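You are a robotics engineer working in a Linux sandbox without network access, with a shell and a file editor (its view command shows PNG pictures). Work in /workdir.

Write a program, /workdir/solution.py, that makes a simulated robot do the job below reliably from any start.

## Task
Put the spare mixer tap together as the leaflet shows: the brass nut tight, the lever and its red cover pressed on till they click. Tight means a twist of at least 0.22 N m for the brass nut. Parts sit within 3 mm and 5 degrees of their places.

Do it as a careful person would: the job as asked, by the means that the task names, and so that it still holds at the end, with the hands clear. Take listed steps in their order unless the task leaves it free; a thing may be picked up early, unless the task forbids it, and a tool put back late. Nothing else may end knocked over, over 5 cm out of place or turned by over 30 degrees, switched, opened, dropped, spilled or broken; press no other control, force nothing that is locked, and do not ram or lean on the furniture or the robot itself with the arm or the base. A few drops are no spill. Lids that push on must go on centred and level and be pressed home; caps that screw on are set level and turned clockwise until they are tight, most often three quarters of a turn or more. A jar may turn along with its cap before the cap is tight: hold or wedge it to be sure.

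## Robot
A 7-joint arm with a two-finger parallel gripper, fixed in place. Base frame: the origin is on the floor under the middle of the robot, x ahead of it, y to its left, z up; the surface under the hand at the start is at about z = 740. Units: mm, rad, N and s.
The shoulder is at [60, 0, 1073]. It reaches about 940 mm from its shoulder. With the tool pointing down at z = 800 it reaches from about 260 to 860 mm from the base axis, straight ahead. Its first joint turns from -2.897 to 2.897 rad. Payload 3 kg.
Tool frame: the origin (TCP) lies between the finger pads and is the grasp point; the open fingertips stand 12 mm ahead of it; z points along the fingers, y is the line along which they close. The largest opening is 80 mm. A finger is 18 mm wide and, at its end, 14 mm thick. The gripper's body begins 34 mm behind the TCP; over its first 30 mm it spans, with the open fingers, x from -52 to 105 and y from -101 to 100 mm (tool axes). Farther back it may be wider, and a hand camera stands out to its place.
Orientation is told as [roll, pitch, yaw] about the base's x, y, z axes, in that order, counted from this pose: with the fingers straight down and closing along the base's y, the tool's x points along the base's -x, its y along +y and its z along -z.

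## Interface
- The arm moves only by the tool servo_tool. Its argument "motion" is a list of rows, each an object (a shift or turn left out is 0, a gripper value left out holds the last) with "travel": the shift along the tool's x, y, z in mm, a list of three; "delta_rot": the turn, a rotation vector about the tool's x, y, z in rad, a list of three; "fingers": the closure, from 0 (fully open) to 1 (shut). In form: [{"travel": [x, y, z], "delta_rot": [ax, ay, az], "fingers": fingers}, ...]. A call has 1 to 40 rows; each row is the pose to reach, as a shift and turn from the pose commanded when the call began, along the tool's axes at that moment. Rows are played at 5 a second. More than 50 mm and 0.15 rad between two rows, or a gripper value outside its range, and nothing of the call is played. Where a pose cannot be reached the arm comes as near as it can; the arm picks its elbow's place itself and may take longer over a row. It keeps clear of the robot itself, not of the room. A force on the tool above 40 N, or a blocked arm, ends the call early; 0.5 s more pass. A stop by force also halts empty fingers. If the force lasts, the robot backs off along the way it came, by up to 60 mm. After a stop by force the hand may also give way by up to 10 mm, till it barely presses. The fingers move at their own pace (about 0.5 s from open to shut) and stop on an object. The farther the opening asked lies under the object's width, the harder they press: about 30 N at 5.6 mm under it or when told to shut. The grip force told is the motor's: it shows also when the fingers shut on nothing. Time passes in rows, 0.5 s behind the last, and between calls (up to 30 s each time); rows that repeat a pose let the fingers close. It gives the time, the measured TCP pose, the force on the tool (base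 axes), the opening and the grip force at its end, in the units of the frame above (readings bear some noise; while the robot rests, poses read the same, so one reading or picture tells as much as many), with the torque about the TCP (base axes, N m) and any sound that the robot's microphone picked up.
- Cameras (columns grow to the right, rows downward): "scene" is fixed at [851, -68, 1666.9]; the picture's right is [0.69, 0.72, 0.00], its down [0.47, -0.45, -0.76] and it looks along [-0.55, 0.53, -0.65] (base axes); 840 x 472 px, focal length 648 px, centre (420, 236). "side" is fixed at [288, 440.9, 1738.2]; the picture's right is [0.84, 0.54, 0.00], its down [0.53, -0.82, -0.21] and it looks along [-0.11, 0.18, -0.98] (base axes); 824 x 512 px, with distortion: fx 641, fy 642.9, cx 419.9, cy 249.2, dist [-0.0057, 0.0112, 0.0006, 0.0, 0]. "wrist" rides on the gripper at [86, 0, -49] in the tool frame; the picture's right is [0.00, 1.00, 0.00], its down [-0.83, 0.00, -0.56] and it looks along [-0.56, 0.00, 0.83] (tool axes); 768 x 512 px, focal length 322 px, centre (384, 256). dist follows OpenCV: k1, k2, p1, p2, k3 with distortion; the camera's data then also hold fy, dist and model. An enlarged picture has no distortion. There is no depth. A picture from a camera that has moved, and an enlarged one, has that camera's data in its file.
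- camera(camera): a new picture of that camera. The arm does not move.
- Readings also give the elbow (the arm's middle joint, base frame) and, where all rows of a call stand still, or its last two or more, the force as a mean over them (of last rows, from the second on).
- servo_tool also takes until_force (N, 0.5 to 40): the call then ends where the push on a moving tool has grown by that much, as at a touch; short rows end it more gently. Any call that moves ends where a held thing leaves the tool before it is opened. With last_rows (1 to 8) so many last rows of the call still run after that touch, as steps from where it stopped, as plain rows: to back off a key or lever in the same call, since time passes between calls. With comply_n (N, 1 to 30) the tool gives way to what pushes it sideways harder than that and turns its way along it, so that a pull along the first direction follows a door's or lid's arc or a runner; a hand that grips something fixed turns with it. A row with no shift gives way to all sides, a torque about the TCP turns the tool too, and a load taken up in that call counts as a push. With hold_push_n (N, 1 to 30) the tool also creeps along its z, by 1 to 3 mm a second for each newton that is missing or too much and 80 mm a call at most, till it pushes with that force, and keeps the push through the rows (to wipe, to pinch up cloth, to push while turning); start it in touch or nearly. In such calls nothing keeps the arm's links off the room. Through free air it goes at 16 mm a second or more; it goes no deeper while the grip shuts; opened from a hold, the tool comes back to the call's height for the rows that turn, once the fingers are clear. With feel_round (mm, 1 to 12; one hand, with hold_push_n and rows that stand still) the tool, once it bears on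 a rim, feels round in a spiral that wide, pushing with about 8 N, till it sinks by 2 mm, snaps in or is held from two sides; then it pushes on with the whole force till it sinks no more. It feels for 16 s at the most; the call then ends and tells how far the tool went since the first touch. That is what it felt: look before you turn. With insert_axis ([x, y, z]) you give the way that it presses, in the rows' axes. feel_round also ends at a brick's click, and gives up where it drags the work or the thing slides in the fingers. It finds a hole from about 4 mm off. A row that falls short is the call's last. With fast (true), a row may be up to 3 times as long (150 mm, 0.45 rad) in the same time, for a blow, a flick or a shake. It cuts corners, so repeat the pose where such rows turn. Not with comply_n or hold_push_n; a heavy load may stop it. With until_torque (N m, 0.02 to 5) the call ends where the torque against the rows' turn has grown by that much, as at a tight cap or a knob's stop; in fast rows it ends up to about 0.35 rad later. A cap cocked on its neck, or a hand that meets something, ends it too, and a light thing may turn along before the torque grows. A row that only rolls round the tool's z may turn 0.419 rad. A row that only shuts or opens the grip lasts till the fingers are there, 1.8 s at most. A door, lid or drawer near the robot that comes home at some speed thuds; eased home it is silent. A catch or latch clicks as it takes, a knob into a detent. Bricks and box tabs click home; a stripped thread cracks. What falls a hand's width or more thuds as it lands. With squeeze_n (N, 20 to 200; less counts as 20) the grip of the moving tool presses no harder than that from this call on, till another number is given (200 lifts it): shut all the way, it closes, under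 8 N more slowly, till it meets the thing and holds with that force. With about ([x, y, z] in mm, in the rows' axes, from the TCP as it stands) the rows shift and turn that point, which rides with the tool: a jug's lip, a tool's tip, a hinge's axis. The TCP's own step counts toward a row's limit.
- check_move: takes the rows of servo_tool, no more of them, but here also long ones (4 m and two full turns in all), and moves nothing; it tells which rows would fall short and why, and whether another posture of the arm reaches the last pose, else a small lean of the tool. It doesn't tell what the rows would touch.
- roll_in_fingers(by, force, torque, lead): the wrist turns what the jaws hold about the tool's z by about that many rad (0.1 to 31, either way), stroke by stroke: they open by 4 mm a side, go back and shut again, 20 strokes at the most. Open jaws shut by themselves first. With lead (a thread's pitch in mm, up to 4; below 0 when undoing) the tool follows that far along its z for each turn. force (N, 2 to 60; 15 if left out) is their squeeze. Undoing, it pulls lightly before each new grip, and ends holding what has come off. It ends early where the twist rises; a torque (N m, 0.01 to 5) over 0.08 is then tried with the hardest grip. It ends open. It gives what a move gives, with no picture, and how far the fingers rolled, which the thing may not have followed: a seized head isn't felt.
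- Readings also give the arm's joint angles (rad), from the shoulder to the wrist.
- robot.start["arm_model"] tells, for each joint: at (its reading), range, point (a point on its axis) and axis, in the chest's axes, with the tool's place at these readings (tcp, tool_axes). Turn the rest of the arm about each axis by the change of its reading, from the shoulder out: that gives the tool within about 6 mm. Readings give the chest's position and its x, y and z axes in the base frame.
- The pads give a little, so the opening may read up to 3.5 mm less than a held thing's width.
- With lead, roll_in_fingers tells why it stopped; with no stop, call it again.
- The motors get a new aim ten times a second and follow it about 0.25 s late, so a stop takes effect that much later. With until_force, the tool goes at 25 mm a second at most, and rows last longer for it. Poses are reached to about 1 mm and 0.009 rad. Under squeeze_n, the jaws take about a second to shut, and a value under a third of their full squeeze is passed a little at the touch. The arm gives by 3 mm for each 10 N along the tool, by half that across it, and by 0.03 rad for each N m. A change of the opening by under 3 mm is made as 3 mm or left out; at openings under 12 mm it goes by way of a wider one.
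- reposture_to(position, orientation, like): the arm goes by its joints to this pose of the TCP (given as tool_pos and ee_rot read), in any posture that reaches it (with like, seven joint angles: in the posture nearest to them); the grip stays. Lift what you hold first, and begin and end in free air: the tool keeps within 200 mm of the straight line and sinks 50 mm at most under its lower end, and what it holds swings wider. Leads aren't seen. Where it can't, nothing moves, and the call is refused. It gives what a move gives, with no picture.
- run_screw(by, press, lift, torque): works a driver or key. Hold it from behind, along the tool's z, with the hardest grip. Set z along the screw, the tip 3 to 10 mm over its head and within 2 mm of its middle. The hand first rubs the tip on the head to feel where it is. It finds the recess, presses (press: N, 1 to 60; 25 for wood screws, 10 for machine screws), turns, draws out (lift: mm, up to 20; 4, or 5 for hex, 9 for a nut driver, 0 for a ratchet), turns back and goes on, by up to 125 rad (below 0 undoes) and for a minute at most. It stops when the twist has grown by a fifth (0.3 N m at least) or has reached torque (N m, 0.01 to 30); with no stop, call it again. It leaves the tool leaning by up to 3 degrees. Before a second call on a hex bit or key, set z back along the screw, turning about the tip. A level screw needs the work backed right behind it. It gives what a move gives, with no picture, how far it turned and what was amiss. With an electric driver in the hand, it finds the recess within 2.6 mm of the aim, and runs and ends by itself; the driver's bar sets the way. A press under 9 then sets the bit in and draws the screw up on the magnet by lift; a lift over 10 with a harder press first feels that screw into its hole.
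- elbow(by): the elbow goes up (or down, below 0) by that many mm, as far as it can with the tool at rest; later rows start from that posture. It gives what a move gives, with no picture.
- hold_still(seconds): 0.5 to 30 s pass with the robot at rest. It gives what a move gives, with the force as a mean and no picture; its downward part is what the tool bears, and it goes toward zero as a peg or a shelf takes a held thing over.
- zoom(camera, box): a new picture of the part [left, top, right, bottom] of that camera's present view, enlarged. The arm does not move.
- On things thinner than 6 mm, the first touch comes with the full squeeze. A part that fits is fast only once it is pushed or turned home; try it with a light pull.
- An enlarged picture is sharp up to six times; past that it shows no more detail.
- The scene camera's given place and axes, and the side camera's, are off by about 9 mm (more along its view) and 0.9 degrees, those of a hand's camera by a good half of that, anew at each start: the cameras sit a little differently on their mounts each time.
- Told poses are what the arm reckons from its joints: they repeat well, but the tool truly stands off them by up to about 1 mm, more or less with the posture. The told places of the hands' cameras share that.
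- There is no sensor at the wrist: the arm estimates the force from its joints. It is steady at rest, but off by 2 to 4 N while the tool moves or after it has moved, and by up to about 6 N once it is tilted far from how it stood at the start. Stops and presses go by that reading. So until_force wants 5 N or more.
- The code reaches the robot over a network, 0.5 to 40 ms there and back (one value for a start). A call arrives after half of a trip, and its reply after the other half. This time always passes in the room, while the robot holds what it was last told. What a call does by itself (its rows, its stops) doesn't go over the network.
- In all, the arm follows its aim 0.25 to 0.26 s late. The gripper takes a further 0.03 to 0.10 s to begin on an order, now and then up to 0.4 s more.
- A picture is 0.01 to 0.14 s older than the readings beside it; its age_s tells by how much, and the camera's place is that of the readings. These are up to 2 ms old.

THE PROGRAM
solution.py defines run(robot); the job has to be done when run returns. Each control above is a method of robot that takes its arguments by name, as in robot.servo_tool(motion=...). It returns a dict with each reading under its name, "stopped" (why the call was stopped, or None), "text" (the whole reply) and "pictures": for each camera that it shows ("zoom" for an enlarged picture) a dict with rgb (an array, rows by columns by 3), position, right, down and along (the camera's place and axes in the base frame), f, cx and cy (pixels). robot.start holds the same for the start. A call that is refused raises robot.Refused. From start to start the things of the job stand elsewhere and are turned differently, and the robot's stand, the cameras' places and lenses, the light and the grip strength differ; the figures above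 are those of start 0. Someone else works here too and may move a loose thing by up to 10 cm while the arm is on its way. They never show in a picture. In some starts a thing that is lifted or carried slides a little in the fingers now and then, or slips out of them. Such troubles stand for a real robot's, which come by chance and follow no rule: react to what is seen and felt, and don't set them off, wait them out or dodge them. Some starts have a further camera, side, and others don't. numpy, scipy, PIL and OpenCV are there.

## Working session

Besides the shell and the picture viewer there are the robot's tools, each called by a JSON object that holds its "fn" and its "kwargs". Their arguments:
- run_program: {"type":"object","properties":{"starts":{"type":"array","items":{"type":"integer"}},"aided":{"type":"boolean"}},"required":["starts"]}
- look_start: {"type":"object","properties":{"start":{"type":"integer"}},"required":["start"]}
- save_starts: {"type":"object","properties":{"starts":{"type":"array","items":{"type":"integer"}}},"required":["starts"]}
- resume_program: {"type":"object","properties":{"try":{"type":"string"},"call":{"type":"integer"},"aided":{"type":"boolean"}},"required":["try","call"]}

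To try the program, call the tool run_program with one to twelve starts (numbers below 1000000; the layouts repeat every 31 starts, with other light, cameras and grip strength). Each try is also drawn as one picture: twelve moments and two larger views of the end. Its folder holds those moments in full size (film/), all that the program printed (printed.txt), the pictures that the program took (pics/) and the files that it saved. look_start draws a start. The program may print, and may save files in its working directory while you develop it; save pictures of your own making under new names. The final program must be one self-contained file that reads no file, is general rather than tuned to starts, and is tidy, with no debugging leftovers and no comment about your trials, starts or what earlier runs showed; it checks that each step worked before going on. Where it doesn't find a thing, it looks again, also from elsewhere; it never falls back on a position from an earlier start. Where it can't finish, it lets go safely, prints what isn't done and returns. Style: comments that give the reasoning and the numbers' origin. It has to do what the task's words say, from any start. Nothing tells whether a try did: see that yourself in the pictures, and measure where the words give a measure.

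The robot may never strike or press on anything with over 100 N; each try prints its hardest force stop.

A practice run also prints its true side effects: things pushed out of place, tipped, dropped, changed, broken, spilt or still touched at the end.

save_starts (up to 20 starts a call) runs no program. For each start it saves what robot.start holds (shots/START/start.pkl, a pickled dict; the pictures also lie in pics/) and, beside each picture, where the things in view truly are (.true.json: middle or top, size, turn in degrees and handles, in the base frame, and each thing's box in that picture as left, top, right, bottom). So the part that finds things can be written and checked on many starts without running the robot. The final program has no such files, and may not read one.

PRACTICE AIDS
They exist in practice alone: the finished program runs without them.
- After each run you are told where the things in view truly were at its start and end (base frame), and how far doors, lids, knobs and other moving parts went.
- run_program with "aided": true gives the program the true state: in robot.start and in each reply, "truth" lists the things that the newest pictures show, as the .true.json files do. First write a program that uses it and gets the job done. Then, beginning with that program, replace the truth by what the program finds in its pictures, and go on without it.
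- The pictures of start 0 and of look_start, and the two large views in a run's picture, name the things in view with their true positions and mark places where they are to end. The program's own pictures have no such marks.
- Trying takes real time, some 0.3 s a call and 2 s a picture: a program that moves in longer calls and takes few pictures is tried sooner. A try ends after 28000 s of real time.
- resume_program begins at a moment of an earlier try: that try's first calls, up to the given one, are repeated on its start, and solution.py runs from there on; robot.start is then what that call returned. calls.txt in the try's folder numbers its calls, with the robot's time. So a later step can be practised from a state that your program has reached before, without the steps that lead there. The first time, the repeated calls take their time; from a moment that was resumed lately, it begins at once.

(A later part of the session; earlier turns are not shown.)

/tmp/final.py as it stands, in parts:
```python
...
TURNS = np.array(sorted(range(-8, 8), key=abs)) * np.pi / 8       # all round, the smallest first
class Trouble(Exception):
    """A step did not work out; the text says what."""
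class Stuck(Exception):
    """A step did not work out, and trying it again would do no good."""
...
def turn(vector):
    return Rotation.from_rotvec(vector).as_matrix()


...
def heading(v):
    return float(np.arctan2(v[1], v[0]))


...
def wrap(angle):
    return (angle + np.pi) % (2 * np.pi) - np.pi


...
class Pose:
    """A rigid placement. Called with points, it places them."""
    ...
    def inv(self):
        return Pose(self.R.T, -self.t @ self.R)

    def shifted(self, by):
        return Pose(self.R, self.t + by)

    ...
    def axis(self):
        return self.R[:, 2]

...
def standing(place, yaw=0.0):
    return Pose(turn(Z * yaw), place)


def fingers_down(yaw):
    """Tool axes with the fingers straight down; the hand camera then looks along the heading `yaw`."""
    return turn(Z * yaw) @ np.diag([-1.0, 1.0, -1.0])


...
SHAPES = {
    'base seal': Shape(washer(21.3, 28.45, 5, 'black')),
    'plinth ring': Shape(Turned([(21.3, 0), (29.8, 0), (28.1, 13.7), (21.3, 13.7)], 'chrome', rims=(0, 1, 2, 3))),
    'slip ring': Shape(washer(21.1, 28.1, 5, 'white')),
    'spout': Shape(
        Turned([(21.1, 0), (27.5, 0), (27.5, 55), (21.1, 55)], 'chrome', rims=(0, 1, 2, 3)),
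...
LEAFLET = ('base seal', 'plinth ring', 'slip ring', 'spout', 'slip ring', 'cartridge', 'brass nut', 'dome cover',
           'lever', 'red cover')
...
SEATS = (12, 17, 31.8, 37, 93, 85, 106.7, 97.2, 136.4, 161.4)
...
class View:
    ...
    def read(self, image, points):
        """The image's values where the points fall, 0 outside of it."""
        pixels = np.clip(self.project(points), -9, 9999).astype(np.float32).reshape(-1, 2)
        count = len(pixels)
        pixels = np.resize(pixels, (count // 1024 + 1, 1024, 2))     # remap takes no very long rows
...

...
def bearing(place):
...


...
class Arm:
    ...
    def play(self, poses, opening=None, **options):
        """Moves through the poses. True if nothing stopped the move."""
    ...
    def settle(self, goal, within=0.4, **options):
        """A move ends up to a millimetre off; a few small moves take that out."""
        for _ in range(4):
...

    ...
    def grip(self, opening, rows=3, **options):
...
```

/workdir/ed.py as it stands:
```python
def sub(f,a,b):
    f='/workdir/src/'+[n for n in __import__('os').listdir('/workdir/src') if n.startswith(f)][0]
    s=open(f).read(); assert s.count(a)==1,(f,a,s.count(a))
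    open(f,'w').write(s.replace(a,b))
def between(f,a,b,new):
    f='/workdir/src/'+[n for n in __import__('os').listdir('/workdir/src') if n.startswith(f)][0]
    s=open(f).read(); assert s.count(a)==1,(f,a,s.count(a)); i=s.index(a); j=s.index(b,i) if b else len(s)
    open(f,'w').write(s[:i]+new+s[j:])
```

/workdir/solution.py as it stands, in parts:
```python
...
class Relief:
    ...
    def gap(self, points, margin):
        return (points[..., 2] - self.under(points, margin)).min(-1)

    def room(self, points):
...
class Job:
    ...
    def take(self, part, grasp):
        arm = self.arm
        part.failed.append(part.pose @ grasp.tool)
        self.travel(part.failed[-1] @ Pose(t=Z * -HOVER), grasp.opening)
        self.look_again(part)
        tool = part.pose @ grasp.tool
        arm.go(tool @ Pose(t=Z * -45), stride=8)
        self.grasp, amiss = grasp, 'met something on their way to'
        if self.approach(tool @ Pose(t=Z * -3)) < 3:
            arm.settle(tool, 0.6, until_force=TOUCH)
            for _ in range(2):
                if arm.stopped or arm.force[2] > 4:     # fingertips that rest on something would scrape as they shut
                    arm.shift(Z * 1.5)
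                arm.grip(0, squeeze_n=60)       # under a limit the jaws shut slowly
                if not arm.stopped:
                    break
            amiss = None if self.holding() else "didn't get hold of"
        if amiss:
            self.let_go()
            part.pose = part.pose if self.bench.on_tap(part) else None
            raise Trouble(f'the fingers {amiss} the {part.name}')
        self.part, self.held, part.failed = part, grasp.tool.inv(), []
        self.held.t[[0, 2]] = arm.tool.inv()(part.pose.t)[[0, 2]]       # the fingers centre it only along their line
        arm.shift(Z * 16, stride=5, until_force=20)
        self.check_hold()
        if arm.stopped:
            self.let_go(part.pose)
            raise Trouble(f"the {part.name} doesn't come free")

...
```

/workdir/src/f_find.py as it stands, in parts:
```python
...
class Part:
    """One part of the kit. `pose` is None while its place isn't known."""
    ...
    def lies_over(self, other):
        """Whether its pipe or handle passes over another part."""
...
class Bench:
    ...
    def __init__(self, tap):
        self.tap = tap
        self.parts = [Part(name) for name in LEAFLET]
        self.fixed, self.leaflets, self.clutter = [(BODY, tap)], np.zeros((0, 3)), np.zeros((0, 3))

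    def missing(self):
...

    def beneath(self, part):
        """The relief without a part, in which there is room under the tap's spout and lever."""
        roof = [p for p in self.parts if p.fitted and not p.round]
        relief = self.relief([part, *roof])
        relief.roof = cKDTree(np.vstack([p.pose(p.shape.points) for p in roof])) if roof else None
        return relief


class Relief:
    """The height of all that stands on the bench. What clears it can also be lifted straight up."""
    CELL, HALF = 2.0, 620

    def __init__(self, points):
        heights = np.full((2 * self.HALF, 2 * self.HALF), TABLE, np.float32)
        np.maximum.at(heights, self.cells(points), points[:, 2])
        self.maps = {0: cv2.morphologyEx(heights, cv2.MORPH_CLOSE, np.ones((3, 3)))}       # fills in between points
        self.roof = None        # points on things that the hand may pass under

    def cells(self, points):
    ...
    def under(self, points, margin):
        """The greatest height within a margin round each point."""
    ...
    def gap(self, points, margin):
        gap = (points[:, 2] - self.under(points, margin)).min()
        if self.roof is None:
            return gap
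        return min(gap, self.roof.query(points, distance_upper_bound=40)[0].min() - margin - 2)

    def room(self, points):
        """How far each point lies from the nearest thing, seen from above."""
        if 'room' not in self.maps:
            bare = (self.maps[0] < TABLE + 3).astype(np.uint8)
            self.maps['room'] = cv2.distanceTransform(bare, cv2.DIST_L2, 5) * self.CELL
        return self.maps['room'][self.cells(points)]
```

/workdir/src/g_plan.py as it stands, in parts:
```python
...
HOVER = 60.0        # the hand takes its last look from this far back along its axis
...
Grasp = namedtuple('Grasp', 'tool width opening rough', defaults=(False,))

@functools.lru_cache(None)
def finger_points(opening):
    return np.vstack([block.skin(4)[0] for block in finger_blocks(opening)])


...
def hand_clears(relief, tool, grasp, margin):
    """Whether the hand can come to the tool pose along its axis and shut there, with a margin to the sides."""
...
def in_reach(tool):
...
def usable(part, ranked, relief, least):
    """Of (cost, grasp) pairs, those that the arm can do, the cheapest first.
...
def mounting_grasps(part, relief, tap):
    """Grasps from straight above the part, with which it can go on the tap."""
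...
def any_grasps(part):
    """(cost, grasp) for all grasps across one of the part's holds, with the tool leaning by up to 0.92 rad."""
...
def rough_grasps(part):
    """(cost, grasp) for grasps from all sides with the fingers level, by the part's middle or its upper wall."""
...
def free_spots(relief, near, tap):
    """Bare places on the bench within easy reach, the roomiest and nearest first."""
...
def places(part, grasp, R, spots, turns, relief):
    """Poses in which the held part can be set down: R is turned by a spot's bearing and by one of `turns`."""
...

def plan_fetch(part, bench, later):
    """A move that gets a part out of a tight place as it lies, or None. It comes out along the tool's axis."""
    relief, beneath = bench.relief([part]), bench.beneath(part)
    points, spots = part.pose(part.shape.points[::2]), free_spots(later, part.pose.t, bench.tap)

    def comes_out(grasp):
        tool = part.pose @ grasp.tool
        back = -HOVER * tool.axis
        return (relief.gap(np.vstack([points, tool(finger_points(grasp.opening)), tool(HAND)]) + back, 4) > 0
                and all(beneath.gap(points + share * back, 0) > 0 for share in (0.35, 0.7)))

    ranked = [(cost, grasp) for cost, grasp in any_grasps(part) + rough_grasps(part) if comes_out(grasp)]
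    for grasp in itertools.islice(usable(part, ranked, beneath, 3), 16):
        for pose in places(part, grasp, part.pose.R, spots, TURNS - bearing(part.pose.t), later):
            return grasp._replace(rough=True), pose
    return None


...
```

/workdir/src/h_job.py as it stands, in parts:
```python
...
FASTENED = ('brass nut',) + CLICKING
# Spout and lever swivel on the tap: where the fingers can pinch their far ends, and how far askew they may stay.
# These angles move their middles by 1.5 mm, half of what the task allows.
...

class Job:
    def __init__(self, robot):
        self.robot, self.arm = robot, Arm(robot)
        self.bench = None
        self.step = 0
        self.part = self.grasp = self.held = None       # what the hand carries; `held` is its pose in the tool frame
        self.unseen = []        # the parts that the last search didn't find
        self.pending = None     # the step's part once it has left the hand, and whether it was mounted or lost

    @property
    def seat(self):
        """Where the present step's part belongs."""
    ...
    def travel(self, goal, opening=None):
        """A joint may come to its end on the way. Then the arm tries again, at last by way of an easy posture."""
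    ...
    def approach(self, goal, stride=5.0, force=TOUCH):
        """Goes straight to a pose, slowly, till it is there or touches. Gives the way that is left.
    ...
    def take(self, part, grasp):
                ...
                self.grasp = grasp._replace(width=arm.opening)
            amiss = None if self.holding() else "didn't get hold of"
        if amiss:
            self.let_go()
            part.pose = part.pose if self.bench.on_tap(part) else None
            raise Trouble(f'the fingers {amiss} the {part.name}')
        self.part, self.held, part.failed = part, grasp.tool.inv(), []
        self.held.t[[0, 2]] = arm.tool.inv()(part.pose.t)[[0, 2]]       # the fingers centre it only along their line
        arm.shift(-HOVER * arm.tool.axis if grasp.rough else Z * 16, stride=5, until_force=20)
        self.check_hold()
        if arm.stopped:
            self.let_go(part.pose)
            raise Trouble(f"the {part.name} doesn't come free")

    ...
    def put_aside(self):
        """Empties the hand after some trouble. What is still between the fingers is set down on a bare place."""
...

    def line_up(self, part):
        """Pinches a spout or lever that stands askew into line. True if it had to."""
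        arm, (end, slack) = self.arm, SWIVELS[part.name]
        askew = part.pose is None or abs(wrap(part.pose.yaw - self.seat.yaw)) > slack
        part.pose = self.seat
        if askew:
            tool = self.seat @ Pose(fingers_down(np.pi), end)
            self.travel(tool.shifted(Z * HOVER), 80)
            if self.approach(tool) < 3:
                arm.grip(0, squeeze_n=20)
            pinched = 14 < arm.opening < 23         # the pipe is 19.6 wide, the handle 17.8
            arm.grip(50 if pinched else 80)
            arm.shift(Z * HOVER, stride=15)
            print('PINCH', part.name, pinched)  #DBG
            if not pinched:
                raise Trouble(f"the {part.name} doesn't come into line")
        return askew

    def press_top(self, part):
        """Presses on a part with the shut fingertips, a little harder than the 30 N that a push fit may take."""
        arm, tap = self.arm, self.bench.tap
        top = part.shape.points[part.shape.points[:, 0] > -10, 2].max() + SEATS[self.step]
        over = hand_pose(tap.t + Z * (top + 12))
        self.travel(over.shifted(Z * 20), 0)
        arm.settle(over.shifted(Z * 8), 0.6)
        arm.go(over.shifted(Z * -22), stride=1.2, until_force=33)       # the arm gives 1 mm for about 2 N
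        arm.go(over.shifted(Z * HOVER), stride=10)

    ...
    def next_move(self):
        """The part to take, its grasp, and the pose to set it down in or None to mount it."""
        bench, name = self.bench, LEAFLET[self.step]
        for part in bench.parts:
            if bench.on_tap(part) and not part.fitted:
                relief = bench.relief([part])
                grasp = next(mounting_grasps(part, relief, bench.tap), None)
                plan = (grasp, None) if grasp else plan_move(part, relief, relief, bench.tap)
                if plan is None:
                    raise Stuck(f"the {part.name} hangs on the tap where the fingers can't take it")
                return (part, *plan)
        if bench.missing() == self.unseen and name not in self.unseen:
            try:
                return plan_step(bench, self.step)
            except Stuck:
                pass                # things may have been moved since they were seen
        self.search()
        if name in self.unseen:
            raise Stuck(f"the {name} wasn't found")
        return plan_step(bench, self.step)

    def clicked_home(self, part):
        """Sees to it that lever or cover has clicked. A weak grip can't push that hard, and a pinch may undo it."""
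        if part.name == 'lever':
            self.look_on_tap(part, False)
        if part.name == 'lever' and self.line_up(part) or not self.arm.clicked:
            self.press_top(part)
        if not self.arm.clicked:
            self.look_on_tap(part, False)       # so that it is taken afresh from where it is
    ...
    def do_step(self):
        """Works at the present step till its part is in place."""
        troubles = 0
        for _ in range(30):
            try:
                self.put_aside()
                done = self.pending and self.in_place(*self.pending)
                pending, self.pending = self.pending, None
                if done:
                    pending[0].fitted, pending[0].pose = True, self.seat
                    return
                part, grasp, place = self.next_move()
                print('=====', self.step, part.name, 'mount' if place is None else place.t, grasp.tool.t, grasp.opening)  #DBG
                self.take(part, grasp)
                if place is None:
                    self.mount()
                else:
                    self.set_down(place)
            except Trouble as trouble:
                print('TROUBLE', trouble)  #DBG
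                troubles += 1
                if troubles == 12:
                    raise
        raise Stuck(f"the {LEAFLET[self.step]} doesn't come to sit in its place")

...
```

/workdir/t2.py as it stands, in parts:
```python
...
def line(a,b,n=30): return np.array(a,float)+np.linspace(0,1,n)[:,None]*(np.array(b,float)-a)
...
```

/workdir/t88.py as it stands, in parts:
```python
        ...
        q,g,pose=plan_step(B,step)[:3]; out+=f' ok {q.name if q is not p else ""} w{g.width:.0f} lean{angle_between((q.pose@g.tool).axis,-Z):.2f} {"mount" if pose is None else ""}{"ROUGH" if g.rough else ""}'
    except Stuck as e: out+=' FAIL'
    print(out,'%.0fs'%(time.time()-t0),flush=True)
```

```bash
cd /workdir; cat > /tmp/e3.py <<'E'
import sys; sys.path.insert(0,'/workdir')
from ed import *
between('f','''
    def beneath(self, part):''','''

class Relief:''','')
sub('f','''        self.roof = None        # points on things that the hand may pass under
''','')
between('f','''        gap = (points[:, 2] - self.under''','''
    def room(''','''        return (points[..., 2] - self.under(points, margin)).min(-1)
''')
sub('f','''        self.parts = [Part(name) for name in LEAFLET]
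''','''        self.parts = [Part(name) for name in LEAFLET]
        self.spout = self.parts[LEAFLET.index('spout')]
''')
sub('h','''        arm.shift(-HOVER * arm.tool.axis if grasp.rough else Z * 16, stride=5, until_force=20)
''','''        arm.shift(Z * 16, stride=5, until_force=20)
''')
between('g','def plan_fetch(',None,'''def plan_fetch(part, relief, later, tap):
    """A move that only gets a part out of a tight place into the open, as it lies; or None."""
    spots = free_spots(later, part.pose.t, tap)
    for grasp in itertools.islice(usable(part, any_grasps(part) + rough_grasps(part), relief, 3), 16):
        for pose in places(part, grasp, part.pose.R, spots, TURNS - bearing(part.pose.t), later):
            return grasp._replace(rough=True), pose
    return None


def plan_step(bench, step, mount=True):
    """What to do next toward a step of the leaflet, as (part, grasp, pose to set it down in or None to mount it)."""
    tap = bench.tap
    stack = [(SHAPES[name], tap.shifted(Z * seat)) for name, seat in zip(LEAFLET, SEATS)]
    pipe = cKDTree(tap(SHAPES['spout'].points)[:, :2])
    loose = [p for p in bench.parts if not p.fitted and p.pose is not None]
    loose.sort(key=lambda p: pipe.query(p.pose.t[:2])[0])       # of the two slip rings, the one under the pipe first
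    part = next(p for p in loose if p.name == LEAFLET[step])

    def later(thing, without=()):
        """The obstacles once the tap is built up to this thing."""
        return bench.relief([thing, *without], stack[:LEAFLET.index(thing.name, step)])

    def move(thing, without=(), planner=plan_move):
        return planner(thing, bench.relief([thing, *without]), later(thing), tap)

    def over(thing):
        return [p for p in bench.parts if p.lies_over(thing)]

    def shift(thing, waiting):
        """Moves the thing or else, first, what lies over it or keeps the hand from it."""
        for other in over(thing):
            if other.fitted or other in waiting:
                raise Stuck(f'the {thing.name} lies under the {other.name}')
            return shift(other, waiting + [thing])
        near = [(cKDTree(p.pose(p.shape.points)).query(thing.pose.t)[0], k) for k, p in enumerate(loose)]
        near = [loose[k] for distance, k in sorted(near) if distance < 160 and loose[k] not in waiting + [thing]]
        for planner in (plan_move, plan_fetch):
            plan = move(thing, [], planner)
            if plan:
                return (thing, *plan)
            if near and move(thing, near, planner):
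                return shift(next((p for p in near if move(thing, [p], planner)), near[0]), waiting + [thing])
        raise Stuck(f'the hand finds no way to take the {thing.name}')

    others = [p for p in loose if p is not part]
    for other in others:
        # On their way down the rings sweep 30 round the post, and above a height of 60 the fingers sweep 65.
        points = tap.inv()(other.pose(other.shape.points))
        if (np.linalg.norm(points[:, :2], axis=1) < np.where(points[:, 2] > 60, 70, 36)).any():
            return shift(other, [])
    grasp = next(mounting_grasps(part, bench.relief([part]), tap), None)
    if grasp is None or over(part) or not mount:
        return shift(part, [])
    # What the growing tap would keep the hand from goes aside while the spout isn't on yet.
    for other in others if part.name == 'spout' else []:
        gone = [p for p in loose if LEAFLET.index(p.name, step) < LEAFLET.index(other.name, step)]
        if not next(mounting_grasps(other, later(other, gone), tap), None) and move(other):
            return shift(other, [])
    return part, grasp, None


def plan_swing(bench, step):
    """A move that gets the step's part out from under the tap's spout, with the pose to swing the spout to first."""
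    spout, pinch = bench.spout, PINCHES['spout']
    home, relief = spout.pose, bench.relief([spout])
    pipe = spout.shape.points[spout.shape.points[:, 0] < -40]
    for angle in (0.6, -0.6, 1.0, -1.0) if spout.fitted else ():
        way = swung(home, angle)
        if all(in_reach(p @ pinch.tool) and hand_clears(relief, p @ pinch.tool, pinch, 8) and relief.gap(p(pipe), 4) > 4
               for p in way):
            spout.pose = way[-1]
            try:
                return spout.pose, plan_step(bench, step, mount=False)
            except Stuck:
                continue
            finally:
                spout.pose = home
    return None
''')
sub('g','''

@functools.lru_cache(None)
def finger_points''','''# Spout and lever swivel on the tap, and are pinched by their far ends to turn them.
PINCHES = {'spout': Grasp(Pose(fingers_down(np.pi), (-160, 0, 84)), 19.6, 80),
           'lever': Grasp(Pose(fingers_down(np.pi), (-84, 0, 36)), 17.8, 80)}


def swung(pose, angle):
    """The poses on the way as a thing turns about its own axis."""
    return [pose @ Pose(turn(Z * a)) for a in np.linspace(0, angle, 16)]


@functools.lru_cache(None)
def finger_points''')
between('h','# Spout and lever swivel on the tap: where','''

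class Job''','''# How far askew spout and lever may stay. These angles move their middles by 1.5 mm, half of what the task allows.
SLACK = {'spout': 0.02, 'lever': 0.04}
''')
between('h','    def line_up(self, part):','    def press_top(','''    def swivel(self, part, goal):
        """Pinches spout or lever, which centres it between the fingers, and turns it on the tap to a pose."""
        arm, pinch = self.arm, PINCHES[part.name]
        self.travel((part.pose @ pinch.tool).shifted(Z * HOVER), pinch.opening)
        if self.approach(part.pose @ pinch.tool) < 3:
            arm.grip(0, squeeze_n=20)
        pinched, angle = abs(arm.opening - pinch.width) < 4, wrap(goal.yaw - part.pose.yaw)
        if pinched and abs(angle) > SLACK[part.name]:
            if arm.play([pose @ pinch.tool for pose in swung(part.pose, angle)], until_force=20):
                arm.settle(goal @ pinch.tool, 0.6, until_force=20)
            part.pose = standing(goal.t, heading(goal.t - arm.tool.t))
            print('PINCH swing', angle, wrap(goal.yaw - part.pose.yaw), arm.force)  #DBG
        arm.grip(50 if pinched else 80)
        arm.shift(Z * HOVER, stride=15)
        print('PINCH', part.name, pinched)  #DBG
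        if not pinched or abs(wrap(goal.yaw - part.pose.yaw)) > SLACK[part.name]:
            raise Trouble(f"the {part.name} doesn't swivel to its place")

    def line_up(self, part):
        """Pinches a spout or lever that stands askew into line. True if it had to."""
        askew = part.pose is None or abs(wrap(part.pose.yaw - self.seat.yaw)) > SLACK[part.name]
        part.pose = self.seat
        if askew:
            self.swivel(part, self.seat)
        return askew

''')
sub('h','''            raise Stuck(f"the {name} wasn't found")
        return plan_step(bench, self.step)
''','''            raise Stuck(f"the {name} wasn't found")
        try:
            return plan_step(bench, self.step)
        except Stuck:
            swing = plan_swing(bench, self.step)
            if swing is None:
                raise
        self.swivel(bench.spout, swing[0])
        return swing[1]
''')
sub('h','''        troubles = 0
        for _ in range(30):
            try:
                self.put_aside()
''','''        troubles, tap, spout = 0, self.bench.tap, self.bench.spout
        for _ in range(30):
            try:
                self.put_aside()
                if spout.fitted and abs(wrap(spout.pose.yaw - tap.yaw)) > SLACK['spout']:      # it was swung aside
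                    self.swivel(spout, standing(spout.pose.t, tap.yaw))
''')
E
python /tmp/e3.py; export OMP_NUM_THREADS=1; A=$(cat /tmp/A); Bb=$(cat /tmp/B)
python - <<'E'
s=open('t88.py').read()
s=s.replace("    except Stuck as e: out+=' FAIL'","""    except Stuck as e:
        sw=plan_swing(B,step)
        out+=' FAIL' if sw is None else f' SWING {wrap(sw[0].yaw-B.tap.yaw):.1f} {sw[1][0].name if sw[1][0] is not p else ""} w{sw[1][1].width:.0f} {sw[1][1].rough}'""")
open('t88.py','w').write(s)
E
(timeout 550 python t88.py 1 110 $A > /tmp/a2.log 2>&1 &); timeout 550 python t88.py 2 110 $Bb > /tmp/b2.log 2>&1; sleep 30; cat /tmp/a2.log /tmp/b2.log | sort -k3,3n
```

```text
102 b6 0 base seal tilt0.0 at[163. -15.] r164 COV: ok lever w43 lean0.00  1s
103 b6 1 plinth ring tilt3.1 at[119. -29.] r122 COV: ok lever w43 lean0.00  1s
55 b6 1 plinth ring tilt3.1 at[120. -55.] r132 COV: ok lever w43 lean0.00  1s
6 b6 1 plinth ring tilt3.1 at[  77. -103.] r128 COV: ok spout w55 lean0.14  3s
66 b12 2 slip ring tilt0.0 at[-49. -87.] r100 COV: ok slip ring w56 lean0.00 mount 0s
99 b3 3 spout tilt1.6 at[96. 80.] r125 : ok  w55 lean0.28 ROUGH 10s
18 b0 4 slip ring tilt0.0 at[-99.  20.] r101 COV: SWING 0.6  w56 True 6s
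61 b12 4 slip ring tilt0.0 at[-30. -83.] r88 COV: ok lever w43 lean0.00  3s
88 b4 4 slip ring tilt0.0 at[-81.  23.] r84 COV: SWING 1.0  w9 False 10s
13 b3 5 cartridge tilt1.6 at[-10.  89.] r90 : ok  w68 lean0.00 ROUGH 4s
2 b4 5 cartridge tilt1.6 at[-66. -84.] r107 : ok  w69 lean0.00 ROUGH 6s
34 b6 5 cartridge tilt1.6 at[-70. -77.] r104 : ok  w69 lean0.30 ROUGH 3s
56 b10 5 cartridge tilt1.6 at[108. 130.] r169 : ok  w46 lean0.45 ROUGH 3s
57 b8 5 cartridge tilt1.6 at[-40.  84.] r93 : ok  w69 lean0.15 ROUGH 4s
71 b1 5 cartridge tilt1.6 at[ 61. -86.] r105 : ok  w69 lean0.00 ROUGH 7s
74 b8 5 cartridge tilt1.6 at[46. 88.] r99 : ok  w70 lean0.00 ROUGH 3s
95 b13 5 cartridge tilt1.6 at[-107.   26.] r110 COV: SWING 0.6  w45 True 9s
99 b15 5 cartridge tilt1.6 at[76. 54.] r93 : ok  w68 lean0.15 ROUGH 3s
45 b3 6 brass nut tilt3.1 at[-102.  -38.] r109 : SWING -0.6  w50 False 28s
59 b15 6 brass nut tilt1.6 at[-81. -52.] r96 : ok  w44 lean0.60 ROUGH 3s
61 b4 6 brass nut tilt1.6 at[-100.  -63.] r118 : ok  w23 lean0.45 ROUGH 3s
87 b13 6 brass nut tilt0.0 at[-84. -20.] r86 COV: SWING -0.6  w50 False 2s
104 b10 7 dome cover tilt0.0 at[ 14. 142.] r142 : ok  w57 lean0.30 ROUGH 5s
105 b8 7 dome cover tilt1.6 at[ 11. 106.] r106 : ok  w39 lean0.00 ROUGH 4s
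64 b12 8 lever tilt2.8 at[-51.  53.] r73 : SWING 0.6  w43 False 23s
70 b10 8 lever tilt2.8 at[-83.  39.] r92 COV: SWING 1.0  w43 False 31s
73 b13 8 lever tilt2.8 at[-94. -24.] r97 COV: SWING -0.6  w18 False 4s
108 b6 9 red cover tilt1.6 at[-20. 124.] r125 : ok  w16 lean0.15 ROUGH 2s
20 b8 9 red cover tilt1.6 at[-76. -12.] r77 COV: FAIL 0s
20 b8 9 red cover tilt1.6 at[-77. 113.] r137 : FAIL 2s
26 b10 9 red cover tilt0.0 at[41. 86.] r95 : FAIL 3s
3 b12 9 red cover tilt1.6 at[-89. -23.] r92 : FAIL 1s
40 b15 9 red cover tilt1.6 at[-82.  59.] r100 : ok  w19 lean0.15 ROUGH 2s
41 b4 9 red cover tilt1.6 at[68. 17.] r71 : FAIL 2s
47 b3 9 red cover tilt1.6 at[22. 62.] r66 : FAIL 1s
49 b14 9 red cover tilt1.6 at[-12. 142.] r142 : ok  w13 lean0.30 ROUGH 2s
53 b2 9 red cover tilt1.6 at[-11. -92.] r92 : ok  w13 lean0.30 ROUGH 2s
58 b6 9 red cover tilt1.6 at[-81.   2.] r81 COV: FAIL 0s
65 b4 9 red cover tilt1.6 at[101. -14.] r102 : ok  w13 lean0.00 ROUGH 2s
98 b2 9 red cover tilt1.6 at[-56. -91.] r107 : ok  w18 lean0.00 ROUGH 2s
```

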